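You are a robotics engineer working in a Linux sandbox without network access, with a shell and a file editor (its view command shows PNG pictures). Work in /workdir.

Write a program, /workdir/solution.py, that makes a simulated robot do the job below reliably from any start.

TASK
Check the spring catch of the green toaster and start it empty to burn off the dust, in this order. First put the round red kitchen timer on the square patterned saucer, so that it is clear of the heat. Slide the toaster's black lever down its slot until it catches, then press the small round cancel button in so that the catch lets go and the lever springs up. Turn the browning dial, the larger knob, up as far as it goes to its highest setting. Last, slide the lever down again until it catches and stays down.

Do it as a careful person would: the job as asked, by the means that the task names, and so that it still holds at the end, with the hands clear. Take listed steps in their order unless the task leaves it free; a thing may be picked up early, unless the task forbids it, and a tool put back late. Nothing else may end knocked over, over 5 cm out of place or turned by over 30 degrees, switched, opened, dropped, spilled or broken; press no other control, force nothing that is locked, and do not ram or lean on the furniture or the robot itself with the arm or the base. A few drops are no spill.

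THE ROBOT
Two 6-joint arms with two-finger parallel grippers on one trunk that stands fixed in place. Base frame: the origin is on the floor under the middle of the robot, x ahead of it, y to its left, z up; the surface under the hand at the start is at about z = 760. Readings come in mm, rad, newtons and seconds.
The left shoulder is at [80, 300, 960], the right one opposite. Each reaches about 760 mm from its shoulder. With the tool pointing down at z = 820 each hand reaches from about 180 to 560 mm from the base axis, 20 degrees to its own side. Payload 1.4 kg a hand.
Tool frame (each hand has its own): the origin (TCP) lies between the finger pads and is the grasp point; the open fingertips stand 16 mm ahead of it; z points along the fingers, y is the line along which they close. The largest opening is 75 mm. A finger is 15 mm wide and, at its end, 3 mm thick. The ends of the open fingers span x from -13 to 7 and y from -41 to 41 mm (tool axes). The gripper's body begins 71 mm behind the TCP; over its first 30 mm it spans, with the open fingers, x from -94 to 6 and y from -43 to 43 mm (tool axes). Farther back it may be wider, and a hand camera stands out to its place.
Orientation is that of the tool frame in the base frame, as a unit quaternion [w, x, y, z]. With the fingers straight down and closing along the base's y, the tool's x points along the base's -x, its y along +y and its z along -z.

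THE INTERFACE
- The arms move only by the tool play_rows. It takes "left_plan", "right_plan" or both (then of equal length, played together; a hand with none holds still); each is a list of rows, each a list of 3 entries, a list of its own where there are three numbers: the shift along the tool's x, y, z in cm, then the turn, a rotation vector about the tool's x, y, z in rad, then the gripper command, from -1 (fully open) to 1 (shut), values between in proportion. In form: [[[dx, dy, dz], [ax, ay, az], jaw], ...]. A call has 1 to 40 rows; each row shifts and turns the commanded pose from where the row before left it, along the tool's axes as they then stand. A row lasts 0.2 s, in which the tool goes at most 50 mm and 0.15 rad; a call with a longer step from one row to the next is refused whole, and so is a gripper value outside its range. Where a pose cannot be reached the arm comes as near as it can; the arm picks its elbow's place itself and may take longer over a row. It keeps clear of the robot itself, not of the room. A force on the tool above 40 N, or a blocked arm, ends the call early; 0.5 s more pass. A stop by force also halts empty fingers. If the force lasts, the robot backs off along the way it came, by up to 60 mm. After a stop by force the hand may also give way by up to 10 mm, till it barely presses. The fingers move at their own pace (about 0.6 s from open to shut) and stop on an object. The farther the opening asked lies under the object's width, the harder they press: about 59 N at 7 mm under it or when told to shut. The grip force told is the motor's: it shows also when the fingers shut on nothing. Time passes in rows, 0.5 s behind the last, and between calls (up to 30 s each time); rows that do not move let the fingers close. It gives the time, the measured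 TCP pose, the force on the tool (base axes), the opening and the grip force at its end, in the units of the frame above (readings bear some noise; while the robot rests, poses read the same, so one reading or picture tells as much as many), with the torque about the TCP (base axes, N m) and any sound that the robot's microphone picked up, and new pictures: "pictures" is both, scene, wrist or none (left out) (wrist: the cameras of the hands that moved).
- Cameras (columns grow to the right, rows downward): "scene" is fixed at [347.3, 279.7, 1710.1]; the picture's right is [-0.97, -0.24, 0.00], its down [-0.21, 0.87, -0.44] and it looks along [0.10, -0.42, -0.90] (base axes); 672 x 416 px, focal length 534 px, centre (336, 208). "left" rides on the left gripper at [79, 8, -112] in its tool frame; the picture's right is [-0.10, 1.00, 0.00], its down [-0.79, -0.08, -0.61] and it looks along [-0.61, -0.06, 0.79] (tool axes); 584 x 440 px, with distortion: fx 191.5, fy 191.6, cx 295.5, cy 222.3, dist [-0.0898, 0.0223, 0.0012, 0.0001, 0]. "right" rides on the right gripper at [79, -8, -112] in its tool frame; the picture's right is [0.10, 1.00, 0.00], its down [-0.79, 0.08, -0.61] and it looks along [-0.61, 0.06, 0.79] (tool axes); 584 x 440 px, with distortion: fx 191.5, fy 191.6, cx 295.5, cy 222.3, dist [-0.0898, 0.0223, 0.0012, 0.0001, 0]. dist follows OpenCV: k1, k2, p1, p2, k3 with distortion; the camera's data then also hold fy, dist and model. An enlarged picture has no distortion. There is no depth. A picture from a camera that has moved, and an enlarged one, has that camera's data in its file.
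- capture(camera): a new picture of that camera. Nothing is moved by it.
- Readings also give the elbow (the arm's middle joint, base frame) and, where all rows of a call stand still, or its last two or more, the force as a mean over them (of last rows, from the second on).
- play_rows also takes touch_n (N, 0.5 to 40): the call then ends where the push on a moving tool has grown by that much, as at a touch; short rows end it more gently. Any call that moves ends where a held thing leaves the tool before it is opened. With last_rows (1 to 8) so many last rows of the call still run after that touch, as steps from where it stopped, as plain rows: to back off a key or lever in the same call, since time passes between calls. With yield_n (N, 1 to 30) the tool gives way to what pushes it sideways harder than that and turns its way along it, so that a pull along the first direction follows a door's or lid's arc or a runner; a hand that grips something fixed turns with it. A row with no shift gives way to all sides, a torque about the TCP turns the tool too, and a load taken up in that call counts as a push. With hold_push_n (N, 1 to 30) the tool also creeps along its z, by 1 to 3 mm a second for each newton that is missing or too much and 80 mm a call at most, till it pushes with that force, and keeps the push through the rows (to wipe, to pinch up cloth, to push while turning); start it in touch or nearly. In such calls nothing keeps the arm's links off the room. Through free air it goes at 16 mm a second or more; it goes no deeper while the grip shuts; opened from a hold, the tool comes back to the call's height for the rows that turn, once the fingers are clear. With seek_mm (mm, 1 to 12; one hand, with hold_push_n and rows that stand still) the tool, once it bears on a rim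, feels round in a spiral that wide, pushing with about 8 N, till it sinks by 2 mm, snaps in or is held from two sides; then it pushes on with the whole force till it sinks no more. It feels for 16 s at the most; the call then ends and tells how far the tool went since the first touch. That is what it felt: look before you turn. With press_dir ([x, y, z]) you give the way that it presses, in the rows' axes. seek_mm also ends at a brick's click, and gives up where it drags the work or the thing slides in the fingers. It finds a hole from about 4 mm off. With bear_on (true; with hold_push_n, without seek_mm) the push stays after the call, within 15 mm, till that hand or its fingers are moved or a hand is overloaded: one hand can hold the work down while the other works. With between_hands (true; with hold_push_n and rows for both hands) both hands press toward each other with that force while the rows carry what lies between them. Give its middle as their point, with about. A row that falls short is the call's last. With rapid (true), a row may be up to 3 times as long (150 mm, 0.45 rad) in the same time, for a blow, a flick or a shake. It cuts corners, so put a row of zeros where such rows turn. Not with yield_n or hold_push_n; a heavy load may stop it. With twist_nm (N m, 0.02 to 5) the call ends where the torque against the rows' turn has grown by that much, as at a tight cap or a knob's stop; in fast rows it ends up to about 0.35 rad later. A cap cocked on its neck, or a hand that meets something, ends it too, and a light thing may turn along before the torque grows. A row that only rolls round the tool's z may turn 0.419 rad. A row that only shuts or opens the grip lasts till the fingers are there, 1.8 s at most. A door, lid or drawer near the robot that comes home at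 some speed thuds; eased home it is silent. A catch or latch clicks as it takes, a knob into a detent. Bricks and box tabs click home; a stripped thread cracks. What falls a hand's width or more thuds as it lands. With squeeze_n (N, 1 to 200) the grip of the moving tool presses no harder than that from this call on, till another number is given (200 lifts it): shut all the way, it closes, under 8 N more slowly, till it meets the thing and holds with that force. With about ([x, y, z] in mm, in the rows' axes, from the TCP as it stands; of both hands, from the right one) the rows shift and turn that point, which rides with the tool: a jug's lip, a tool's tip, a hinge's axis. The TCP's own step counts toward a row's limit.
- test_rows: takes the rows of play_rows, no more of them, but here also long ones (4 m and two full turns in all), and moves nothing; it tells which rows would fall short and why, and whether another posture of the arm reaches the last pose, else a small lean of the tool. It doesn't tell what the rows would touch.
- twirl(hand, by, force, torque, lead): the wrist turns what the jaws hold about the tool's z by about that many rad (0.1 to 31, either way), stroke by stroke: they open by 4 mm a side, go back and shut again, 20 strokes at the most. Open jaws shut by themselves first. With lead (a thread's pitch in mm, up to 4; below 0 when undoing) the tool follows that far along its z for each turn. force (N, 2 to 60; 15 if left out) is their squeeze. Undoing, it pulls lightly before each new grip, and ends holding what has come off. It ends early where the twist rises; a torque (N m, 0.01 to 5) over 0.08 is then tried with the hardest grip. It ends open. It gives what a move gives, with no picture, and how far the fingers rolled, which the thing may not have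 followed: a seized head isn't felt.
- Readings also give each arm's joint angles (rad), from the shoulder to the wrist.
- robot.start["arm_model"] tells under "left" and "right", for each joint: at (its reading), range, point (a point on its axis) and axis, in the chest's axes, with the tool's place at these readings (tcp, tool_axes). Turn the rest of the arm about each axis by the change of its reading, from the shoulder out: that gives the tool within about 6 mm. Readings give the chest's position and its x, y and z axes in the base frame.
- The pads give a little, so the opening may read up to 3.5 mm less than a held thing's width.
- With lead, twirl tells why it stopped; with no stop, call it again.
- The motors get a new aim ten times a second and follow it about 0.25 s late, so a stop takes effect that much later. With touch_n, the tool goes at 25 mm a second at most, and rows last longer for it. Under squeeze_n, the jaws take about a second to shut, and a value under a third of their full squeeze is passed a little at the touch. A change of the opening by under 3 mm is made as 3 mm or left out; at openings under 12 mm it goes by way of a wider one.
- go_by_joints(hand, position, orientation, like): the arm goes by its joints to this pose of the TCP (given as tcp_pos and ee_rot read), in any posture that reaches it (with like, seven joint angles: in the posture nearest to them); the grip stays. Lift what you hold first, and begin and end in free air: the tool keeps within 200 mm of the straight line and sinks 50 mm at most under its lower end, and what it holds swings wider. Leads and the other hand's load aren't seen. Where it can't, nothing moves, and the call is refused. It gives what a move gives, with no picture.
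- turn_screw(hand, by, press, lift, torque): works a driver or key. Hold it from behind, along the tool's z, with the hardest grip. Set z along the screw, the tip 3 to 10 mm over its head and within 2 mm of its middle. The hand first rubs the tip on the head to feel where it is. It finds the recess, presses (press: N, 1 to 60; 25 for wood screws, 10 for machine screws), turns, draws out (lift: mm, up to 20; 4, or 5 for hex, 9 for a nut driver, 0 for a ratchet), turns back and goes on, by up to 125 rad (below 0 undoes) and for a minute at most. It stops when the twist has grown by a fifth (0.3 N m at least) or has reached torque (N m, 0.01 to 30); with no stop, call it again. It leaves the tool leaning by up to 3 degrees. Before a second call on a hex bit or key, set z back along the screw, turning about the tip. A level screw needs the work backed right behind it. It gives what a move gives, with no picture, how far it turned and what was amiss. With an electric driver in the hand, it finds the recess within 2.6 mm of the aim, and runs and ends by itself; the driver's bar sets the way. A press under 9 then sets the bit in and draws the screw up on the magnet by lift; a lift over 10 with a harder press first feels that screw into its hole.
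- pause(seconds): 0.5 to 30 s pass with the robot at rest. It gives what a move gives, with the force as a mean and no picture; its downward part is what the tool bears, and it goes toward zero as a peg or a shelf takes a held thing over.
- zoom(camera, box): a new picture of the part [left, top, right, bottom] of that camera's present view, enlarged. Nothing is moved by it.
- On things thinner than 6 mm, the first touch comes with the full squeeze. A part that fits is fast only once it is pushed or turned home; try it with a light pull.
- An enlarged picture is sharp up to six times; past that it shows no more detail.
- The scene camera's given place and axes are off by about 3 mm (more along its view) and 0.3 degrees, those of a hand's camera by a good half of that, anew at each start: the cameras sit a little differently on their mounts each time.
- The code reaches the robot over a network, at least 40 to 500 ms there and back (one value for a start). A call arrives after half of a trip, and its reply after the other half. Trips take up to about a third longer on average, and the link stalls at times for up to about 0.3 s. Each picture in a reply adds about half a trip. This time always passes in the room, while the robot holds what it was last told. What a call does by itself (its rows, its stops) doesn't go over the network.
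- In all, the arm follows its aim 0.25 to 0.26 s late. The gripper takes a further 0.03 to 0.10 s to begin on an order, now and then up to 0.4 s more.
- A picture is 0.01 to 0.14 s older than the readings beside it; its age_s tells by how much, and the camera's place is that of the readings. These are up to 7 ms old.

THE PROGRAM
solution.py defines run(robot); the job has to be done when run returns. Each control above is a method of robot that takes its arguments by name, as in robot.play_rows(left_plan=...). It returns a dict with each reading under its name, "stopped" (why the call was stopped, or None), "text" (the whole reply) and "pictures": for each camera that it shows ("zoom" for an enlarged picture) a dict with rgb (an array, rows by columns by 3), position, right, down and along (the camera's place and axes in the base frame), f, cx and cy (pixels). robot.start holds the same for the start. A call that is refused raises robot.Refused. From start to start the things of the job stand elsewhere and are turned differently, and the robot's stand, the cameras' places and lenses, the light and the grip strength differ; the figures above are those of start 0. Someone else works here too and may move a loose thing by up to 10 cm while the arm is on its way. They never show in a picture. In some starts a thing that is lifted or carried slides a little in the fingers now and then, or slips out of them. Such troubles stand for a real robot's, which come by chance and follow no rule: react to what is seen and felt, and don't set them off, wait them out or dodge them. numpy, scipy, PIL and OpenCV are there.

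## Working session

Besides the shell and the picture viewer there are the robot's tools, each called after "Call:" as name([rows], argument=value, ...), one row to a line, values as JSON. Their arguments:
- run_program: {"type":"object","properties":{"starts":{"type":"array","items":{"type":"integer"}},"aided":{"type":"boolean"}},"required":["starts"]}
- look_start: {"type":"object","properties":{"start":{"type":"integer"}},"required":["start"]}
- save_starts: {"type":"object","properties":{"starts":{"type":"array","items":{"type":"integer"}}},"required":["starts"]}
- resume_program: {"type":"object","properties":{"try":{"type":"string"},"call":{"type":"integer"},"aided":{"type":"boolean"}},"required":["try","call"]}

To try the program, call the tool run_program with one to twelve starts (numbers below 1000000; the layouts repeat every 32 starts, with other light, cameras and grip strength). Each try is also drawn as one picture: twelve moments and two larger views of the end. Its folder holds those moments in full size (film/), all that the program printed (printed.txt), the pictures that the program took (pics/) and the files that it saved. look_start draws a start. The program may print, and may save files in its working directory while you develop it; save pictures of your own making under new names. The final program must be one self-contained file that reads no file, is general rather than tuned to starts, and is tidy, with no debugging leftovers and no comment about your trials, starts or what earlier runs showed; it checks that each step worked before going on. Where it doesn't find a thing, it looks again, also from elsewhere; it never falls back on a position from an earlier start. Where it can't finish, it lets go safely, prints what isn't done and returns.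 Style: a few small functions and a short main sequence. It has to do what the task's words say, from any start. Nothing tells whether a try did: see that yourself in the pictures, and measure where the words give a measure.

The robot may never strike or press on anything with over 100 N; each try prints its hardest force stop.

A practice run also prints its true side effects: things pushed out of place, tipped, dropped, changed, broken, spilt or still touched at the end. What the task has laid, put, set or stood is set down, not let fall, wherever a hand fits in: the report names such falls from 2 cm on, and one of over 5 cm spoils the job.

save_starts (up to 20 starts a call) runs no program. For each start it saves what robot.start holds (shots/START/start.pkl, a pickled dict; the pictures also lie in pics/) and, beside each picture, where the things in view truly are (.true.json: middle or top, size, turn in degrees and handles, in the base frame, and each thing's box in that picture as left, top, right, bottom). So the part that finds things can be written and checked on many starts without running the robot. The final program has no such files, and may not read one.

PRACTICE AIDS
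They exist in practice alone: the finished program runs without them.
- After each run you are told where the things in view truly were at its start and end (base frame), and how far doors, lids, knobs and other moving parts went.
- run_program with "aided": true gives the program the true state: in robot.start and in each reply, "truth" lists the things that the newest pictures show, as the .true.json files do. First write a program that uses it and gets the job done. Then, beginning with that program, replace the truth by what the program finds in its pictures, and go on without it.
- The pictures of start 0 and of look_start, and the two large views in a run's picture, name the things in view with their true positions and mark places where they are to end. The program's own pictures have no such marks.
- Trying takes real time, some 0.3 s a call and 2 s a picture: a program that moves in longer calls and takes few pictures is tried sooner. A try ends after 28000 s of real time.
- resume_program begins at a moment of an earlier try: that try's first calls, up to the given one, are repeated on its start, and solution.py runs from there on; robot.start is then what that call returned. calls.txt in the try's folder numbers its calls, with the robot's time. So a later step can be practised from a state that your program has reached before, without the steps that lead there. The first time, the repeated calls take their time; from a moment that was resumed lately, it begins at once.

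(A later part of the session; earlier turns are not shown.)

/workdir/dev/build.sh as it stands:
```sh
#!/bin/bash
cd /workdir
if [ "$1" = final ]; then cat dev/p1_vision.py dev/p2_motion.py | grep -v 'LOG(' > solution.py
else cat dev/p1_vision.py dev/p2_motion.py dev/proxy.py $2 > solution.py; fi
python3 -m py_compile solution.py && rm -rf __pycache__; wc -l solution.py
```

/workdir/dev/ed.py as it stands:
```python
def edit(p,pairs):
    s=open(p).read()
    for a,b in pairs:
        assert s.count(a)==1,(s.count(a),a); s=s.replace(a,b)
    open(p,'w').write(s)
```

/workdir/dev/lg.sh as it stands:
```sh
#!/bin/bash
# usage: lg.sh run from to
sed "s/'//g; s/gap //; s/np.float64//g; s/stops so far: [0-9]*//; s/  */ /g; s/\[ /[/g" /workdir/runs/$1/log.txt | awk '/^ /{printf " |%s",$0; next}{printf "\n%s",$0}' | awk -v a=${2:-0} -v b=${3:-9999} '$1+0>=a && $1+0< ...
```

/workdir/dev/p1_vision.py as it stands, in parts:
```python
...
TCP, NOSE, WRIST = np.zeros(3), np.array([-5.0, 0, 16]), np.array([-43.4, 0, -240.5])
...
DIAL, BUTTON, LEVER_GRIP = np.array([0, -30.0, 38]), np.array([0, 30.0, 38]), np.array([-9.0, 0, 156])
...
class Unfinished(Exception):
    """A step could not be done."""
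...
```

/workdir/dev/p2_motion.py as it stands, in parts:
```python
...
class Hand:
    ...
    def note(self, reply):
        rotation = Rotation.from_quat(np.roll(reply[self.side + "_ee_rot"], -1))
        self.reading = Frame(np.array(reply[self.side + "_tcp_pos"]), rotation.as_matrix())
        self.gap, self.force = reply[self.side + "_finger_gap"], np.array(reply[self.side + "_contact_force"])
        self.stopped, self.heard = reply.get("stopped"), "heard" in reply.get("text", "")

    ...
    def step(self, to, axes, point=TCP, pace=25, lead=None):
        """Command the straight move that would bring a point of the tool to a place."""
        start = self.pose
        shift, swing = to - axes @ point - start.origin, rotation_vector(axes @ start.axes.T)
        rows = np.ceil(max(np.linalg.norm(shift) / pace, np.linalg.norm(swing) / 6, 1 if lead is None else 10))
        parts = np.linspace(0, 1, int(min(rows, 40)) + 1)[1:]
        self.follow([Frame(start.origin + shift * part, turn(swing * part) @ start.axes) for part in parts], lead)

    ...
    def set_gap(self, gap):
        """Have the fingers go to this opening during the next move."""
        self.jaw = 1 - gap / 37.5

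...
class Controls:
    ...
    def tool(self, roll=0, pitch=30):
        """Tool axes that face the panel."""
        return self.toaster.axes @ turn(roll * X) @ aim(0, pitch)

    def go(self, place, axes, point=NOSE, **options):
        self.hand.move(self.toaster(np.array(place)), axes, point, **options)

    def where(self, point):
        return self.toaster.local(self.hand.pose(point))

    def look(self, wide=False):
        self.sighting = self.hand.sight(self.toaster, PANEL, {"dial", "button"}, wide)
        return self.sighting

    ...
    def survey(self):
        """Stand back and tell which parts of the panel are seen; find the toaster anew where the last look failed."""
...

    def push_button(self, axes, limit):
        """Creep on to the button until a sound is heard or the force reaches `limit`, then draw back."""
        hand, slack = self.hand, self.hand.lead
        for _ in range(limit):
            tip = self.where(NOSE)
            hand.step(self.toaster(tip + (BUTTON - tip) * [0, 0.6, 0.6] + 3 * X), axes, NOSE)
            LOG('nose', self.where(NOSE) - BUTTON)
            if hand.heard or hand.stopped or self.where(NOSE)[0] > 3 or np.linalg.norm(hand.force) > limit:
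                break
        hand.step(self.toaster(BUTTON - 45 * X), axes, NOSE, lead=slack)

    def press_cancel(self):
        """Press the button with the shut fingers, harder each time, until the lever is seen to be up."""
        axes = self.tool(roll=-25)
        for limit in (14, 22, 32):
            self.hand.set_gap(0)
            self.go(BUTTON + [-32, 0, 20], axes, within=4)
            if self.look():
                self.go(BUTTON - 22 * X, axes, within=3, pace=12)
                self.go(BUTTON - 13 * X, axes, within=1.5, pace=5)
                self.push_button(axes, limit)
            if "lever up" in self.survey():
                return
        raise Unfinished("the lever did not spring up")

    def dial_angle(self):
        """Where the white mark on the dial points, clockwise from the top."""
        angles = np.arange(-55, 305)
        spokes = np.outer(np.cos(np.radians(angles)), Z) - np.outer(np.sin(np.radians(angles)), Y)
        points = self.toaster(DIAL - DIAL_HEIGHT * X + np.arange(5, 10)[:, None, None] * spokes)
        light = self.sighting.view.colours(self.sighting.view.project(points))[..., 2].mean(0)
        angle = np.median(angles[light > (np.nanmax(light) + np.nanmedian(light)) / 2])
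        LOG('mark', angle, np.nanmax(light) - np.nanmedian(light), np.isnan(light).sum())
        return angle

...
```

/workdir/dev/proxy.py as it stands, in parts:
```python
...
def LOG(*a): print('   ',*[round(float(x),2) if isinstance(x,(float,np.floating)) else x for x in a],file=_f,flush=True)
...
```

Call:
resume_program(try="036_start1031", call=79)

```text
start 1031: the program ran to its end; ended at 107 s after 1 calls; force stops 0; side effects: toaster lever is still touched; picture: runs/042_start1031/film.png
truly, at the start (base frame, mm): kitchen timer middle [643.0, -130.0, 967.0], turned 91.0 degrees; square patterned saucer middle [702.0, 54.0, 768.0], turned 98.0 degrees; toaster lever middle [711.0, -130.0, 886.0], slid to -0.0 (shut 0.0, open 76.0); toaster cancel button middle [605.0, -100.0, 798.0], slid to -0.0 (shut 0.0, open 2.0); toaster browning dial middle [602.0, -160.0, 798.0], turned to 100.0 degrees (shut 0.0, open 250.0); red napkin middle [520.0, 300.0, 760.0], its own corners [[630.0, 190.0, 760.0], [630.0, 410.0, 760.0], [410.0, 410.0, 760.0], [410.0, 190.0, 760.0]], 100% lying open; dial middle [642.0, -131.0, 997.0], turned to 0.0 degrees (shut 0.0, open 355.0); green napkin middle [521.0, -601.0, 762.0], its own corners [[574.0, -655.0, 760.0], [575.0, -654.0, 761.0], [574.0, -653.0, 761.0], [571.0, -655.0, 762.0]], 26% lying open; toaster middle [742.0, -130.0, 855.0], turned -90.0 degrees; pot of thyme middle [820.0, 290.0, 896.0], turned 77.0 degrees; water jug middle [758.0, -573.0, 840.0], turned -70.0 degrees
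truly, at the end (base frame, mm): kitchen timer middle [700.0, 55.0, 781.0], turned 111.0 degrees; square patterned saucer middle [702.0, 54.0, 768.0], turned 98.0 degrees; toaster lever middle [711.0, -130.0, 812.0], slid to 74.7 (shut 0.0, open 76.0); toaster cancel button middle [605.0, -100.0, 798.0], slid to -0.0 (shut 0.0, open 2.0); toaster browning dial middle [602.0, -160.0, 798.0], turned to 100.0 degrees (shut 0.0, open 250.0); red napkin middle [520.0, 300.0, 760.0], its own corners [[630.0, 190.0, 760.0], [630.0, 410.0, 760.0], [410.0, 410.0, 760.0], [410.0, 190.0, 760.0]], 100% lying open; toaster middle [742.0, -130.0, 855.0], turned -90.0 degrees; dial middle [700.0, 55.0, 812.0], turned to 0.2 degrees (shut 0.0, open 355.0); tumbler middle [890.0, 130.0, 806.0], turned -38.0 degrees; bread roll middle [940.0, -285.0, 788.0]; pot of thyme middle [820.0, 290.0, 896.0], turned 77.0 degrees; earthenware plate middle [940.0, -330.0, 770.0], turned 149.0 degrees
truly, parts that move: toaster lever slides from 0 (shut) to 76 (open) mm: -0 at the start, -0 to 75.4 on the way, 74.7 at the end; toaster cancel button slides from 0 (shut) to 2 (open) mm: -0 at the start, -0 to -0 on the way, -0 at the end; toaster browning dial turns from 0 (shut) to 250 (open) degrees: 100 at the start, 100 to 100 on the way, 100 at the end; dial turns from 0 (shut) to 355 (open) degrees: 0 at the start, 0 to 0.2 on the way, 0.2 at the end
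106.4 [566.7, -106.1, 869.2] [0.498, -0.05, 0.841, -0.205] [-12.4, -6.1, 5.1] 0.0 [0.585, 0.717, 0.0, 1.679, -0.176, 2.375, 0.049] None
[]
```

Call:
resume_program(try="036_start1031", call=83)

```text
start 1031: the program ran to its end; ended at 112 s after 1 calls; force stops 0; side effects: toaster lever is still touched; picture: runs/043_start1031/film.png
truly, at the start (base frame, mm): kitchen timer middle [643.0, -130.0, 967.0], turned 91.0 degrees; square patterned saucer middle [702.0, 54.0, 768.0], turned 98.0 degrees; toaster lever middle [711.0, -130.0, 886.0], slid to -0.0 (shut 0.0, open 76.0); toaster cancel button middle [605.0, -100.0, 798.0], slid to -0.0 (shut 0.0, open 2.0); toaster browning dial middle [602.0, -160.0, 798.0], turned to 100.0 degrees (shut 0.0, open 250.0); red napkin middle [520.0, 300.0, 760.0], its own corners [[630.0, 190.0, 760.0], [630.0, 410.0, 760.0], [410.0, 410.0, 760.0], [410.0, 190.0, 760.0]], 100% lying open; dial middle [642.0, -131.0, 997.0], turned to 0.0 degrees (shut 0.0, open 355.0); green napkin middle [521.0, -601.0, 762.0], its own corners [[574.0, -655.0, 760.0], [575.0, -654.0, 761.0], [574.0, -653.0, 761.0], [571.0, -655.0, 762.0]], 26% lying open; toaster middle [742.0, -130.0, 855.0], turned -90.0 degrees; pot of thyme middle [820.0, 290.0, 896.0], turned 77.0 degrees; water jug middle [758.0, -573.0, 840.0], turned -70.0 degrees
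truly, at the end (base frame, mm): kitchen timer middle [700.0, 55.0, 781.0], turned 111.0 degrees; square patterned saucer middle [702.0, 54.0, 768.0], turned 98.0 degrees; toaster lever middle [711.0, -130.0, 810.0], slid to 76.0 (shut 0.0, open 76.0); toaster cancel button middle [605.0, -100.0, 798.0], slid to -0.0 (shut 0.0, open 2.0); toaster browning dial middle [602.0, -160.0, 798.0], turned to 100.0 degrees (shut 0.0, open 250.0); red napkin middle [520.0, 300.0, 760.0], its own corners [[630.0, 190.0, 760.0], [630.0, 410.0, 760.0], [410.0, 410.0, 760.0], [410.0, 190.0, 760.0]], 100% lying open; toaster middle [742.0, -130.0, 855.0], turned -90.0 degrees; dial middle [700.0, 55.0, 812.0], turned to 0.2 degrees (shut 0.0, open 355.0); tumbler middle [890.0, 130.0, 806.0], turned -38.0 degrees; bread roll middle [940.0, -285.0, 788.0]; pot of thyme middle [820.0, 290.0, 896.0], turned 77.0 degrees; earthenware plate middle [940.0, -330.0, 770.0], turned 149.0 degrees
truly, parts that move: toaster lever slides from 0 (shut) to 76 (open) mm: -0 at the start, -0 to 76 on the way, 76 at the end; toaster cancel button slides from 0 (shut) to 2 (open) mm: -0 at the start, -0 to -0 on the way, -0 at the end; toaster browning dial turns from 0 (shut) to 250 (open) degrees: 100 at the start, 100 to 100 on the way, 100 at the end; dial turns from 0 (shut) to 355 (open) degrees: 0 at the start, 0 to 0.2 on the way, 0.2 at the end
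111.5 [566.8, -102.4, 861.3] [0.509, -0.075, 0.833, -0.205] [-22.2, -5.5, 27.2] 0.0 [0.592, 0.733, 0.0, 1.719, -0.279, 2.361, -0.021] None
[]
```

Call:
resume_program(try="036_start1031", call=86)

```text
start 1031: the program ran to its end; ended at 118 s after 1 calls; force stops 1, the hardest at 45 N; side effects: none; picture: runs/044_start1031/film.png
truly, at the start (base frame, mm): kitchen timer middle [643.0, -130.0, 967.0], turned 91.0 degrees; square patterned saucer middle [702.0, 54.0, 768.0], turned 98.0 degrees; toaster lever middle [711.0, -130.0, 886.0], slid to -0.0 (shut 0.0, open 76.0); toaster cancel button middle [605.0, -100.0, 798.0], slid to -0.0 (shut 0.0, open 2.0); toaster browning dial middle [602.0, -160.0, 798.0], turned to 100.0 degrees (shut 0.0, open 250.0); red napkin middle [520.0, 300.0, 760.0], its own corners [[630.0, 190.0, 760.0], [630.0, 410.0, 760.0], [410.0, 410.0, 760.0], [410.0, 190.0, 760.0]], 100% lying open; dial middle [642.0, -131.0, 997.0], turned to 0.0 degrees (shut 0.0, open 355.0); green napkin middle [521.0, -601.0, 762.0], its own corners [[574.0, -655.0, 760.0], [575.0, -654.0, 761.0], [574.0, -653.0, 761.0], [571.0, -655.0, 762.0]], 26% lying open; toaster middle [742.0, -130.0, 855.0], turned -90.0 degrees; pot of thyme middle [820.0, 290.0, 896.0], turned 77.0 degrees; water jug middle [758.0, -573.0, 840.0], turned -70.0 degrees
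truly, at the end (base frame, mm): kitchen timer middle [700.0, 55.0, 781.0], turned 111.0 degrees; square patterned saucer middle [702.0, 54.0, 768.0], turned 98.0 degrees; toaster lever middle [719.0, -128.0, 811.0], slid to 75.4 (shut 0.0, open 76.0); toaster cancel button middle [614.0, -95.0, 798.0], slid to -0.0 (shut 0.0, open 2.0); toaster browning dial middle [609.0, -155.0, 798.0], turned to 100.0 degrees (shut 0.0, open 250.0); red napkin middle [520.0, 300.0, 760.0], its own corners [[630.0, 190.0, 760.0], [630.0, 410.0, 760.0], [410.0, 410.0, 760.0], [410.0, 190.0, 760.0]], 100% lying open; dial middle [700.0, 55.0, 812.0], turned to 0.2 degrees (shut 0.0, open 355.0); toaster middle [750.0, -129.0, 855.0], turned -92.0 degrees; tumbler middle [890.0, 130.0, 806.0], turned -38.0 degrees; bread roll middle [940.0, -285.0, 788.0]; pot of thyme middle [820.0, 290.0, 896.0], turned 77.0 degrees; earthenware plate middle [940.0, -330.0, 770.0], turned 149.0 degrees
truly, parts that move: toaster lever slides from 0 (shut) to 76 (open) mm: -0 at the start, -0 to 76 on the way, 75.4 at the end; toaster cancel button slides from 0 (shut) to 2 (open) mm: -0 at the start, -0 to -0 on the way, -0 at the end; toaster browning dial turns from 0 (shut) to 250 (open) degrees: 100 at the start, 100 to 100 on the way, 100 at the end; dial turns from 0 (shut) to 355 (open) degrees: 0 at the start, 0 to 0.2 on the way, 0.2 at the end
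117.1 [579.4, -68.9, 809.2] [0.502, -0.092, 0.853, -0.109] [-3.9, -2.6, 2.3] 0.0 [0.579, 0.862, 0.0, 1.662, -0.346, 2.164, 0.049] None
['stops so far: 1, the hardest at 45 N']
```

```bash
cd /workdir && cp dev/final_032.py solution.py; ls runs | tail -3; dev/lg.sh 041_start1031 | sed -n '/BUTTON/,$p' | head -14 | cut -c1-200
```

```text
042_start1031
043_start1031
044_start1031
42 zoom right  | sight [-0.2 -3.3 -4.2 0.2 -1.5 0. ] {dial: 92, button: 100, slot: 83, plinth: 100, lever up: 0, lever down: 95} | total [-10.6 -4.2 -18.7] [-3. 0.2 1.3] | BUTTON
43 t54.6 r 5 [558.1 -89.3 847.2] F [-3.8 -3.4 0.4] 0.0 e98  | lead [-0.1 1.3 -1.7 0.1 -0. -0.5]
44 t55.7 r 1 [559.5 -90.2 839.1] F [-6.1 -2.9 2.3] 0.0 e98  | lead [1.3 0.5 -0.8 -0.1 -0.1 -0.2]
45 zoom right  | sight [7.5 2.1 4. -1.4 -0.9 -0.6] {dial: 95, button: 100, slot: 83, plinth: 100, lever up: 0, lever down: 86} | total [-3.1 -2.1 -14.7] [-4.5 -0.6 0.7]
46 t57.7 r 2 [563.9 -89.5 817.2] F [-3.6 -1.2 1. ] 0.0 e98  | lead [1.6 -4.1 -0.6 -0.5 0. 0.4]
47 t58.8 r 1 [566.2 -91.7 816.5] F [-1.7 -1. 1.7] 0.0 e98  | lead [-0.6 -4.7 -0.8 -0.5 0.1 0.3]
48 t60.0 r 2 [574.3 -91. 817.7] F [-6.6 -3.5 1.8] 0.0 e96  | lead [-0.3 -4.3 -0.9 -0.4 0.8 -0.5]
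49 t61.1 r 1 [573.1 -92.5 815.8] F [-4.7 -1.6 2.3] 0.0 e96  | lead [-1.1 -3.1 -1.8 -0.1 0.7 -0.6]
50 t62.2 r 1 [575.4 -93.2 815.4] F [-4.2 -1.9 1.2] 0.0 e95  | lead [-0.9 -2. -2.1 0. 0.5 -0.7] | nose [-10.4 -0.9 -0.7] lead [-0.9 -2. -2.1]
51 t63.3 r 1 [577.9 -92.3 815.6] F [-6. -2.6 2.2] 0.0 e94  | lead [-0.4 -2.5 -1.9 0. 0.5 -0.6] | nose [-7.9 0.1 -0.4] lead [-0.4 -2.5 -1.9]
52 zoom right 
53 t65.0 r 1 [580.7 -92.3 816.3] F [-4.2 -2.5 2.3] 0.0 e94  | lead [0.2 -2.4 -1.9 0. 0.6 -0.4] | nose [-5.1 0.1 0.3] lead [0.2 -2.4 -1.9]
54 zoom right 
55 t66.6 r 1 [581.1 -93.6 812.8] F [-5.4 -2.3 0.9] 0.0 e93  | lead [1.5 -2.6 0.4 -0.1 0.1 0.1] | nose [-4.7 -1.3 -3.3] lead [1.5 -2.6 0.4]
```

```bash
cd /workdir && cp dev/p2_motion.py dev/p2_motion_v032.py && python3 - <<'E'
import sys; sys.path.insert(0,'dev')
from ed import edit
s=open('dev/p2_motion.py').read()
a=s.index("    def push_button(self, axes, limit):"); b=s.index("    def dial_angle(self):")
new='''    def push_button(self, axes, limit):
        """Creep on to the button and two steps past its click, with at most the force `limit`. Tells whether it clicked."""
        hand, slack, clicks = self.hand, self.hand.lead, []
        for _ in range(limit):
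            tip = self.where(NOSE)
            hand.step(self.toaster(tip + (BUTTON - tip) * [0, 0.6, 0.6] + 3 * X), axes, NOSE)
            LOG('nose', self.where(NOSE) - BUTTON)
            clicks.append(hand.clicked)
            if any(clicks[:-2]) or hand.stopped or self.where(NOSE)[0] > 3 or np.linalg.norm(hand.force) > limit:
                break
        hand.step(self.toaster(BUTTON - 45 * X), axes, NOSE, lead=slack)
        return any(clicks)

    def press_cancel(self):
        """Press the button with the shut fingers, harder each time, until it has clicked and the lever is seen to be up."""
        axes, clicked = self.tool(roll=-25), False
        LOG('BUTTON')
        for limit in (16, 24, 32):
            self.hand.set_gap(0)
            self.go(BUTTON + [-62, 0, 20], axes, within=12)  # down past the lever, well in front of it
            self.go(BUTTON + [-32, 0, 20], axes, within=4, pace=12)
            if self.look():
                self.go(BUTTON - 22 * X, axes, within=3, pace=12)
                self.go(BUTTON - 13 * X, axes, within=1.5, pace=5)
                clicked |= self.push_button(axes, limit)
            released = "lever up" in self.survey()
            if clicked and released:
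                break
        LOG('BUTTON END')
        if not released:
            raise Unfinished("the lever did not spring up")

'''
open('dev/p2_motion.py','w').write(s[:a]+new+s[b:])
edit('dev/p2_motion.py',[('self.stopped, self.heard = reply.get("stopped"), "heard" in reply.get("text", "")','self.stopped, self.clicked = reply.get("stopped"), "click" in reply.get("text", "")')])
E
grep -n "heard" dev/p2_motion.py; dev/build.sh dev
```

```text
664 solution.py
```

Call:
run_program(starts=[1003,1013,1019,1022,1025,1028,1031])

```text
start 1003: the program ran to its end; ended at 258 s after 215 calls; force stops 0; side effects: none; picture: runs/045_start1003/film.png
truly, at the start (base frame, mm): kitchen timer middle [593.0, -80.0, 967.0], turned 91.0 degrees; square patterned saucer middle [651.0, 148.0, 768.0], turned -10.0 degrees; toaster lever middle [661.0, -80.0, 886.0], slid to -0.0 (shut 0.0, open 76.0); toaster cancel button middle [555.0, -50.0, 798.0], slid to -0.0 (shut 0.0, open 2.0); toaster browning dial middle [552.0, -110.0, 798.0], turned to 100.0 degrees (shut 0.0, open 250.0); red napkin middle [470.0, 350.0, 760.0], its own corners [[580.0, 240.0, 760.0], [580.0, 460.0, 760.0], [360.0, 460.0, 760.0], [360.0, 240.0, 760.0]], 100% lying open; green napkin middle [471.0, -551.0, 762.0], its own corners [[524.0, -605.0, 760.0], [525.0, -604.0, 761.0], [524.0, -603.0, 761.0], [521.0, -605.0, 762.0]], 26% lying open; dial middle [592.0, -81.0, 997.0], turned to 0.0 degrees (shut 0.0, open 355.0); toaster middle [692.0, -80.0, 855.0], turned -90.0 degrees; water jug middle [708.0, -523.0, 840.0], turned -70.0 degrees; pot of thyme middle [770.0, 340.0, 896.0], turned 77.0 degrees; table fork middle [481.0, -700.0, 761.0], turned 0.0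 degrees
truly, at the end (base frame, mm): kitchen timer middle [657.0, 146.0, 781.0], turned 115.0 degrees; square patterned saucer middle [651.0, 148.0, 768.0], turned -10.0 degrees; toaster lever middle [661.0, -79.0, 811.0], slid to 75.4 (shut 0.0, open 76.0); toaster cancel button middle [555.0, -49.0, 798.0], slid to -0.0 (shut 0.0, open 2.0); toaster browning dial middle [551.0, -109.0, 798.0], turned to 250.0 degrees (shut 0.0, open 250.0); red napkin middle [470.0, 350.0, 760.0], its own corners [[580.0, 240.0, 760.0], [580.0, 460.0, 760.0], [360.0, 460.0, 760.0], [360.0, 240.0, 760.0]], 100% lying open; green napkin middle [471.0, -551.0, 762.0], its own corners [[524.0, -605.0, 760.0], [525.0, -604.0, 761.0], [524.0, -603.0, 761.0], [521.0, -605.0, 762.0]], 26% lying open; dial middle [657.0, 146.0, 812.0], turned to 0.0 degrees (shut 0.0, open 355.0); toaster middle [692.0, -79.0, 855.0], turned -90.0 degrees; water jug middle [708.0, -523.0, 840.0], turned -70.0 degrees; pot of thyme middle [770.0, 340.0, 896.0], turned 77.0 degrees; table fork middle [481.0, -700.0, 761.0], turned 0.0 degrees
truly, parts that move: toaster lever slides from 0 (shut) to 76 (open) mm: -0 at the start, -0 to 75.8 on the way, 75.4 at the end; toaster cancel button slides from 0 (shut) to 2 (open) mm: -0 at the start, -0 to 2 on the way, -0 at the end; toaster browning dial turns from 0 (shut) to 250 (open) degrees: 100 at the start, 100 to 250 on the way, 250 at the end; dial turns from 0 (shut) to 355 (open) degrees: 0 at the start, 0 to 0 on the way, 0 at the end

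start 1013: the program ran to its end; ended at 185 s after 173 calls; force stops 2, the hardest at 40 N; side effects: none; picture: runs/045_start1013/film.png
truly, at the start (base frame, mm): kitchen timer middle [593.0, -80.0, 967.0], turned 91.0 degrees; square patterned saucer middle [603.0, 151.0, 768.0], turned -178.0 degrees; toaster lever middle [661.0, -80.0, 886.0], slid to -0.0 (shut 0.0, open 76.0); toaster cancel button middle [555.0, -50.0, 798.0], slid to -0.0 (shut 0.0, open 2.0); toaster browning dial middle [552.0, -110.0, 798.0], turned to 100.0 degrees (shut 0.0, open 250.0); red napkin middle [470.0, 350.0, 760.0], its own corners [[580.0, 240.0, 760.0], [580.0, 460.0, 760.0], [360.0, 460.0, 760.0], [360.0, 240.0, 760.0]], 100% lying open; green napkin middle [471.0, -551.0, 762.0], its own corners [[524.0, -605.0, 760.0], [525.0, -604.0, 761.0], [524.0, -603.0, 761.0], [521.0, -605.0, 762.0]], 26% lying open; dial middle [592.0, -81.0, 997.0], turned to 0.0 degrees (shut 0.0, open 355.0); toaster middle [692.0, -80.0, 855.0], turned -90.0 degrees; water jug middle [708.0, -523.0, 840.0], turned -70.0 degrees; pot of thyme middle [770.0, 340.0, 896.0], turned 77.0 degrees; table fork middle [481.0, -700.0, 761.0], turned 0.0 degrees
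truly, at the end (base frame, mm): kitchen timer middle [610.0, 146.0, 781.0], turned 113.0 degrees; square patterned saucer middle [603.0, 151.0, 768.0], turned -178.0 degrees; toaster lever middle [661.0, -80.0, 811.0], slid to 75.4 (shut 0.0, open 76.0); toaster cancel button middle [555.0, -49.0, 798.0], slid to -0.0 (shut 0.0, open 2.0); toaster browning dial middle [551.0, -109.0, 798.0], turned to 250.0 degrees (shut 0.0, open 250.0); red napkin middle [470.0, 350.0, 760.0], its own corners [[580.0, 240.0, 760.0], [580.0, 460.0, 760.0], [360.0, 460.0, 760.0], [360.0, 240.0, 760.0]], 100% lying open; dial middle [610.0, 146.0, 812.0], turned to 0.0 degrees (shut 0.0, open 355.0); green napkin middle [471.0, -551.0, 762.0], its own corners [[524.0, -605.0, 760.0], [525.0, -604.0, 761.0], [524.0, -603.0, 761.0], [521.0, -605.0, 762.0]], 26% lying open; toaster middle [692.0, -80.0, 855.0], turned -90.0 degrees; water jug middle [708.0, -523.0, 840.0], turned -70.0 degrees; pot of thyme middle [770.0, 340.0, 896.0], turned 77.0 degrees; table fork middle [481.0, -700.0, 761.0], turned 0.0 degrees
truly, parts that move: toaster lever slides from 0 (shut) to 76 (open) mm: -0 at the start, -0 to 75.4 on the way, 75.4 at the end; toaster cancel button slides from 0 (shut) to 2 (open) mm: -0 at the start, -0 to 1.8 on the way, -0 at the end; toaster browning dial turns from 0 (shut) to 250 (open) degrees: 100 at the start, 100 to 250 on the way, 250 at the end; dial turns from 0 (shut) to 355 (open) degrees: 0 at the start, 0 to 0 on the way, 0 at the end

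start 1019: the program ran to its end; ended at 177 s after 167 calls; force stops 0; side effects: none; picture: runs/045_start1019/film.png
truly, at the start (base frame, mm): kitchen timer middle [593.0, -130.0, 967.0], turned 91.0 degrees; square patterned saucer middle [664.0, 90.0, 768.0], turned -100.0 degrees; toaster lever middle [661.0, -130.0, 886.0], slid to -0.0 (shut 0.0, open 76.0); toaster cancel button middle [555.0, -100.0, 798.0], slid to -0.0 (shut 0.0, open 2.0); toaster browning dial middle [552.0, -160.0, 798.0], turned to 100.0 degrees (shut 0.0, open 250.0); red napkin middle [470.0, 300.0, 760.0], its own corners [[580.0, 190.0, 760.0], [580.0, 410.0, 760.0], [360.0, 410.0, 760.0], [360.0, 190.0, 760.0]], 100% lying open; dial middle [592.0, -131.0, 997.0], turned to 0.0 degrees (shut 0.0, open 355.0); green napkin middle [471.0, -601.0, 762.0], its own corners [[524.0, -655.0, 760.0], [525.0, -654.0, 761.0], [524.0, -653.0, 761.0], [521.0, -655.0, 762.0]], 26% lying open; toaster middle [692.0, -130.0, 855.0], turned -90.0 degrees; pot of thyme middle [770.0, 290.0, 896.0], turned 77.0 degrees; water jug middle [708.0, -573.0, 840.0], turned -70.0 degrees
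truly, at the end (base frame, mm): kitchen timer middle [666.0, 89.0, 781.0], turned 109.0 degrees; square patterned saucer middle [664.0, 90.0, 768.0], turned -100.0 degrees; toaster lever middle [661.0, -129.0, 811.0], slid to 75.4 (shut 0.0, open 76.0); toaster cancel button middle [555.0, -99.0, 798.0], slid to -0.0 (shut 0.0, open 2.0); toaster browning dial middle [551.0, -159.0, 798.0], turned to 250.0 degrees (shut 0.0, open 250.0); red napkin middle [470.0, 300.0, 760.0], its own corners [[580.0, 190.0, 760.0], [580.0, 410.0, 760.0], [360.0, 410.0, 760.0], [360.0, 190.0, 760.0]], 100% lying open; green napkin middle [471.0, -601.0, 762.0], its own corners [[524.0, -655.0, 760.0], [525.0, -654.0, 761.0], [524.0, -653.0, 761.0], [521.0, -655.0, 762.0]], 26% lying open; toaster middle [692.0, -129.0, 855.0], turned -90.0 degrees; dial middle [666.0, 89.0, 812.0], turned to 0.0 degrees (shut 0.0, open 355.0); pot of thyme middle [770.0, 290.0, 896.0], turned 77.0 degrees; water jug middle [708.0, -573.0, 840.0], turned -70.0 degrees
truly, parts that move: toaster lever slides from 0 (shut) to 76 (open) mm: -0 at the start, -0 to 76 on the way, 75.4 at the end; toaster cancel button slides from 0 (shut) to 2 (open) mm: -0 at the start, -0 to 1.9 on the way, -0 at the end; toaster browning dial turns from 0 (shut) to 250 (open) degrees: 100 at the start, 100 to 250 on the way, 250 at the end; dial turns from 0 (shut) to 355 (open) degrees: 0 at the start, 0 to 0 on the way, 0 at the end

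start 1022: the program ran to its end; ended at 242 s after 186 calls; force stops 2, the hardest at 40 N; side effects: none; picture: runs/045_start1022/film.png
truly, at the start (base frame, mm): kitchen timer middle [593.0, -80.0, 967.0], turned 91.0 degrees; square patterned saucer middle [604.0, 138.0, 768.0], turned 51.0 degrees; toaster lever middle [661.0, -80.0, 886.0], slid to -0.0 (shut 0.0, open 76.0); toaster cancel button middle [555.0, -50.0, 798.0], slid to -0.0 (shut 0.0, open 2.0); toaster browning dial middle [552.0, -110.0, 798.0], turned to 100.0 degrees (shut 0.0, open 250.0); red napkin middle [470.0, 350.0, 760.0], its own corners [[580.0, 240.0, 760.0], [580.0, 460.0, 760.0], [360.0, 460.0, 760.0], [360.0, 240.0, 760.0]], 100% lying open; green napkin middle [471.0, -551.0, 762.0], its own corners [[524.0, -605.0, 760.0], [525.0, -604.0, 761.0], [524.0, -603.0, 761.0], [521.0, -605.0, 762.0]], 26% lying open; dial middle [592.0, -81.0, 997.0], turned to 0.0 degrees (shut 0.0, open 355.0); toaster middle [692.0, -80.0, 855.0], turned -90.0 degrees; water jug middle [708.0, -523.0, 840.0], turned -70.0 degrees; pot of thyme middle [770.0, 340.0, 896.0], turned 77.0 degrees; table fork middle [481.0, -700.0, 761.0], turned 0.0 degrees
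truly, at the end (base frame, mm): kitchen timer middle [607.0, 139.0, 781.0], turned 107.0 degrees; square patterned saucer middle [604.0, 138.0, 768.0], turned 51.0 degrees; toaster lever middle [661.0, -80.0, 811.0], slid to 75.4 (shut 0.0, open 76.0); toaster cancel button middle [555.0, -50.0, 798.0], slid to -0.0 (shut 0.0, open 2.0); toaster browning dial middle [551.0, -110.0, 798.0], turned to 250.0 degrees (shut 0.0, open 250.0); red napkin middle [470.0, 350.0, 760.0], its own corners [[580.0, 240.0, 760.0], [580.0, 460.0, 760.0], [360.0, 460.0, 760.0], [360.0, 240.0, 760.0]], 100% lying open; dial middle [607.0, 139.0, 812.0], turned to 0.0 degrees (shut 0.0, open 355.0); green napkin middle [471.0, -551.0, 762.0], its own corners [[524.0, -605.0, 760.0], [525.0, -604.0, 761.0], [524.0, -603.0, 761.0], [521.0, -605.0, 762.0]], 26% lying open; pot of thyme middle [770.0, 340.0, 896.0], turned 77.0 degrees; toaster middle [692.0, -80.0, 855.0], turned -90.0 degrees; water jug middle [708.0, -523.0, 840.0], turned -70.0 degrees; table fork middle [481.0, -700.0, 761.0], turned 0.0 degrees
truly, parts that move: toaster lever slides from 0 (shut) to 76 (open) mm: -0 at the start, -0 to 75.4 on the way, 75.4 at the end; toaster cancel button slides from 0 (shut) to 2 (open) mm: -0 at the start, -0 to 2 on the way, -0 at the end; toaster browning dial turns from 0 (shut) to 250 (open) degrees: 100 at the start, 100 to 250 on the way, 250 at the end; dial turns from 0 (shut) to 355 (open) degrees: 0 at the start, 0 to 0 on the way, 0 at the end

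start 1025: the program ran to its end; ended at 182 s after 164 calls; force stops 1, the hardest at 40 N; side effects: none; picture: runs/045_start1025/film.png
truly, at the start (base frame, mm): kitchen timer middle [643.0, -130.0, 967.0], turned 91.0 degrees; square patterned saucer middle [649.0, 94.0, 768.0], turned -33.0 degrees; toaster lever middle [711.0, -130.0, 886.0], slid to -0.0 (shut 0.0, open 76.0); toaster cancel button middle [605.0, -100.0, 798.0], slid to -0.0 (shut 0.0, open 2.0); toaster browning dial middle [602.0, -160.0, 798.0], turned to 100.0 degrees (shut 0.0, open 250.0); red napkin middle [520.0, 300.0, 760.0], its own corners [[630.0, 190.0, 760.0], [630.0, 410.0, 760.0], [410.0, 410.0, 760.0], [410.0, 190.0, 760.0]], 100% lying open; dial middle [642.0, -131.0, 997.0], turned to 0.0 degrees (shut 0.0, open 355.0); green napkin middle [521.0, -601.0, 762.0], its own corners [[574.0, -655.0, 760.0], [575.0, -654.0, 761.0], [574.0, -653.0, 761.0], [571.0, -655.0, 762.0]], 26% lying open; toaster middle [742.0, -130.0, 855.0], turned -90.0 degrees; pot of thyme middle [820.0, 290.0, 896.0], turned 77.0 degrees; water jug middle [758.0, -573.0, 840.0], turned -70.0 degrees
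truly, at the end (base frame, mm): kitchen timer middle [660.0, 92.0, 781.0], turned 109.0 degrees; square patterned saucer middle [649.0, 94.0, 768.0], turned -33.0 degrees; toaster lever middle [711.0, -129.0, 811.0], slid to 75.4 (shut 0.0, open 76.0); toaster cancel button middle [605.0, -99.0, 798.0], slid to -0.0 (shut 0.0, open 2.0); toaster browning dial middle [601.0, -159.0, 798.0], turned to 250.0 degrees (shut 0.0, open 250.0); red napkin middle [520.0, 300.0, 760.0], its own corners [[630.0, 190.0, 760.0], [630.0, 410.0, 760.0], [410.0, 410.0, 760.0], [410.0, 190.0, 760.0]], 100% lying open; dial middle [660.0, 92.0, 812.0], turned to 0.1 degrees (shut 0.0, open 355.0); green napkin middle [521.0, -601.0, 762.0], its own corners [[574.0, -655.0, 760.0], [575.0, -654.0, 761.0], [574.0, -653.0, 761.0], [571.0, -655.0, 762.0]], 26% lying open; toaster middle [742.0, -130.0, 855.0], turned -90.0 degrees; pot of thyme middle [820.0, 290.0, 896.0], turned 77.0 degrees
truly, parts that move: toaster lever slides from 0 (shut) to 76 (open) mm: -0 at the start, -0 to 76 on the way, 75.4 at the end; toaster cancel button slides from 0 (shut) to 2 (open) mm: -0 at the start, -0 to 1.7 on the way, -0 at the end; toaster browning dial turns from 0 (shut) to 250 (open) degrees: 100 at the start, 100 to 250 on the way, 250 at the end; dial turns from 0 (shut) to 355 (open) degrees: 0 at the start, 0 to 0.1 on the way, 0.1 at the end

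start 1028: the program ran to its end; ended at 201 s after 189 calls; force stops 0; side effects: none; picture: runs/045_start1028/film.png
truly, at the start (base frame, mm): kitchen timer middle [593.0, -130.0, 967.0], turned 91.0 degrees; square patterned saucer middle [503.0, 48.0, 768.0], turned 174.0 degrees; toaster lever middle [661.0, -130.0, 886.0], slid to -0.0 (shut 0.0, open 76.0); toaster cancel button middle [555.0, -100.0, 798.0], slid to -0.0 (shut 0.0, open 2.0); toaster browning dial middle [552.0, -160.0, 798.0], turned to 100.0 degrees (shut 0.0, open 250.0); red napkin middle [470.0, 300.0, 760.0], its own corners [[580.0, 190.0, 760.0], [580.0, 410.0, 760.0], [360.0, 410.0, 760.0], [360.0, 190.0, 760.0]], 100% lying open; dial middle [592.0, -131.0, 997.0], turned to 0.0 degrees (shut 0.0, open 355.0); green napkin middle [471.0, -601.0, 762.0], its own corners [[524.0, -655.0, 760.0], [525.0, -654.0, 761.0], [524.0, -653.0, 761.0], [521.0, -655.0, 762.0]], 26% lying open; toaster middle [692.0, -130.0, 855.0], turned -90.0 degrees; pot of thyme middle [770.0, 290.0, 896.0], turned 77.0 degrees; water jug middle [708.0, -573.0, 840.0], turned -70.0 degrees
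truly, at the end (base frame, mm): kitchen timer middle [504.0, 44.0, 781.0], turned 100.0 degrees; square patterned saucer middle [503.0, 48.0, 768.0], turned 174.0 degrees; toaster lever middle [661.0, -129.0, 811.0], slid to 75.4 (shut 0.0, open 76.0); toaster cancel button middle [555.0, -99.0, 798.0], slid to -0.0 (shut 0.0, open 2.0); toaster browning dial middle [551.0, -159.0, 798.0], turned to 250.0 degrees (shut 0.0, open 250.0); red napkin middle [470.0, 300.0, 760.0], its own corners [[580.0, 190.0, 760.0], [580.0, 410.0, 760.0], [360.0, 410.0, 760.0], [360.0, 190.0, 760.0]], 100% lying open; dial middle [504.0, 44.0, 812.0], turned to 0.0 degrees (shut 0.0, open 355.0); green napkin middle [471.0, -601.0, 762.0], its own corners [[524.0, -655.0, 760.0], [525.0, -654.0, 761.0], [524.0, -653.0, 761.0], [521.0, -655.0, 762.0]], 26% lying open; toaster middle [692.0, -130.0, 855.0], turned -90.0 degrees; pot of thyme middle [770.0, 290.0, 896.0], turned 77.0 degrees; water jug middle [708.0, -573.0, 840.0], turned -70.0 degrees
truly, parts that move: toaster lever slides from 0 (shut) to 76 (open) mm: -0 at the start, -0 to 76 on the way, 75.4 at the end; toaster cancel button slides from 0 (shut) to 2 (open) mm: -0 at the start, -0 to 2 on the way, -0 at the end; toaster browning dial turns from 0 (shut) to 250 (open) degrees: 100 at the start, 100 to 250 on the way, 250 at the end; dial turns from 0 (shut) to 355 (open) degrees: 0 at the start, 0 to 0 on the way, 0 at the end

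start 1031: the program ran to its end; ended at 239 s after 173 calls; force stops 1, the hardest at 44 N; side effects: none; picture: runs/045_start1031/film.png
truly, at the start (base frame, mm): kitchen timer middle [643.0, -130.0, 967.0], turned 91.0 degrees; square patterned saucer middle [702.0, 54.0, 768.0], turned 98.0 degrees; toaster lever middle [711.0, -130.0, 886.0], slid to -0.0 (shut 0.0, open 76.0); toaster cancel button middle [605.0, -100.0, 798.0], slid to -0.0 (shut 0.0, open 2.0); toaster browning dial middle [602.0, -160.0, 798.0], turned to 100.0 degrees (shut 0.0, open 250.0); red napkin middle [520.0, 300.0, 760.0], its own corners [[630.0, 190.0, 760.0], [630.0, 410.0, 760.0], [410.0, 410.0, 760.0], [410.0, 190.0, 760.0]], 100% lying open; dial middle [642.0, -131.0, 997.0], turned to 0.0 degrees (shut 0.0, open 355.0); green napkin middle [521.0, -601.0, 762.0], its own corners [[574.0, -655.0, 760.0], [575.0, -654.0, 761.0], [574.0, -653.0, 761.0], [571.0, -655.0, 762.0]], 26% lying open; toaster middle [742.0, -130.0, 855.0], turned -90.0 degrees; pot of thyme middle [820.0, 290.0, 896.0], turned 77.0 degrees; water jug middle [758.0, -573.0, 840.0], turned -70.0 degrees
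truly, at the end (base frame, mm): kitchen timer middle [697.0, 57.0, 781.0], turned 104.0 degrees; square patterned saucer middle [702.0, 54.0, 768.0], turned 98.0 degrees; toaster lever middle [711.0, -129.0, 811.0], slid to 75.4 (shut 0.0, open 76.0); toaster cancel button middle [606.0, -99.0, 798.0], slid to -0.0 (shut 0.0, open 2.0); toaster browning dial middle [601.0, -159.0, 798.0], turned to 250.0 degrees (shut 0.0, open 250.0); red napkin middle [520.0, 300.0, 760.0], its own corners [[630.0, 190.0, 760.0], [630.0, 410.0, 760.0], [410.0, 410.0, 760.0], [410.0, 190.0, 760.0]], 100% lying open; green napkin middle [521.0, -601.0, 762.0], its own corners [[574.0, -655.0, 760.0], [575.0, -654.0, 761.0], [574.0, -653.0, 761.0], [571.0, -655.0, 762.0]], 26% lying open; dial middle [697.0, 57.0, 812.0], turned to 0.1 degrees (shut 0.0, open 355.0); toaster middle [742.0, -129.0, 855.0], turned -90.0 degrees; pot of thyme middle [820.0, 290.0, 896.0], turned 77.0 degrees
truly, parts that move: toaster lever slides from 0 (shut) to 76 (open) mm: -0 at the start, -0 to 75.8 on the way, 75.4 at the end; toaster cancel button slides from 0 (shut) to 2 (open) mm: -0 at the start, -0 to 1.4 on the way, -0 at the end; toaster browning dial turns from 0 (shut) to 250 (open) degrees: 100 at the start, 100 to 250 on the way, 250 at the end; dial turns from 0 (shut) to 355 (open) degrees: 0 at the start, 0 to 0.1 on the way, 0.1 at the end
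```

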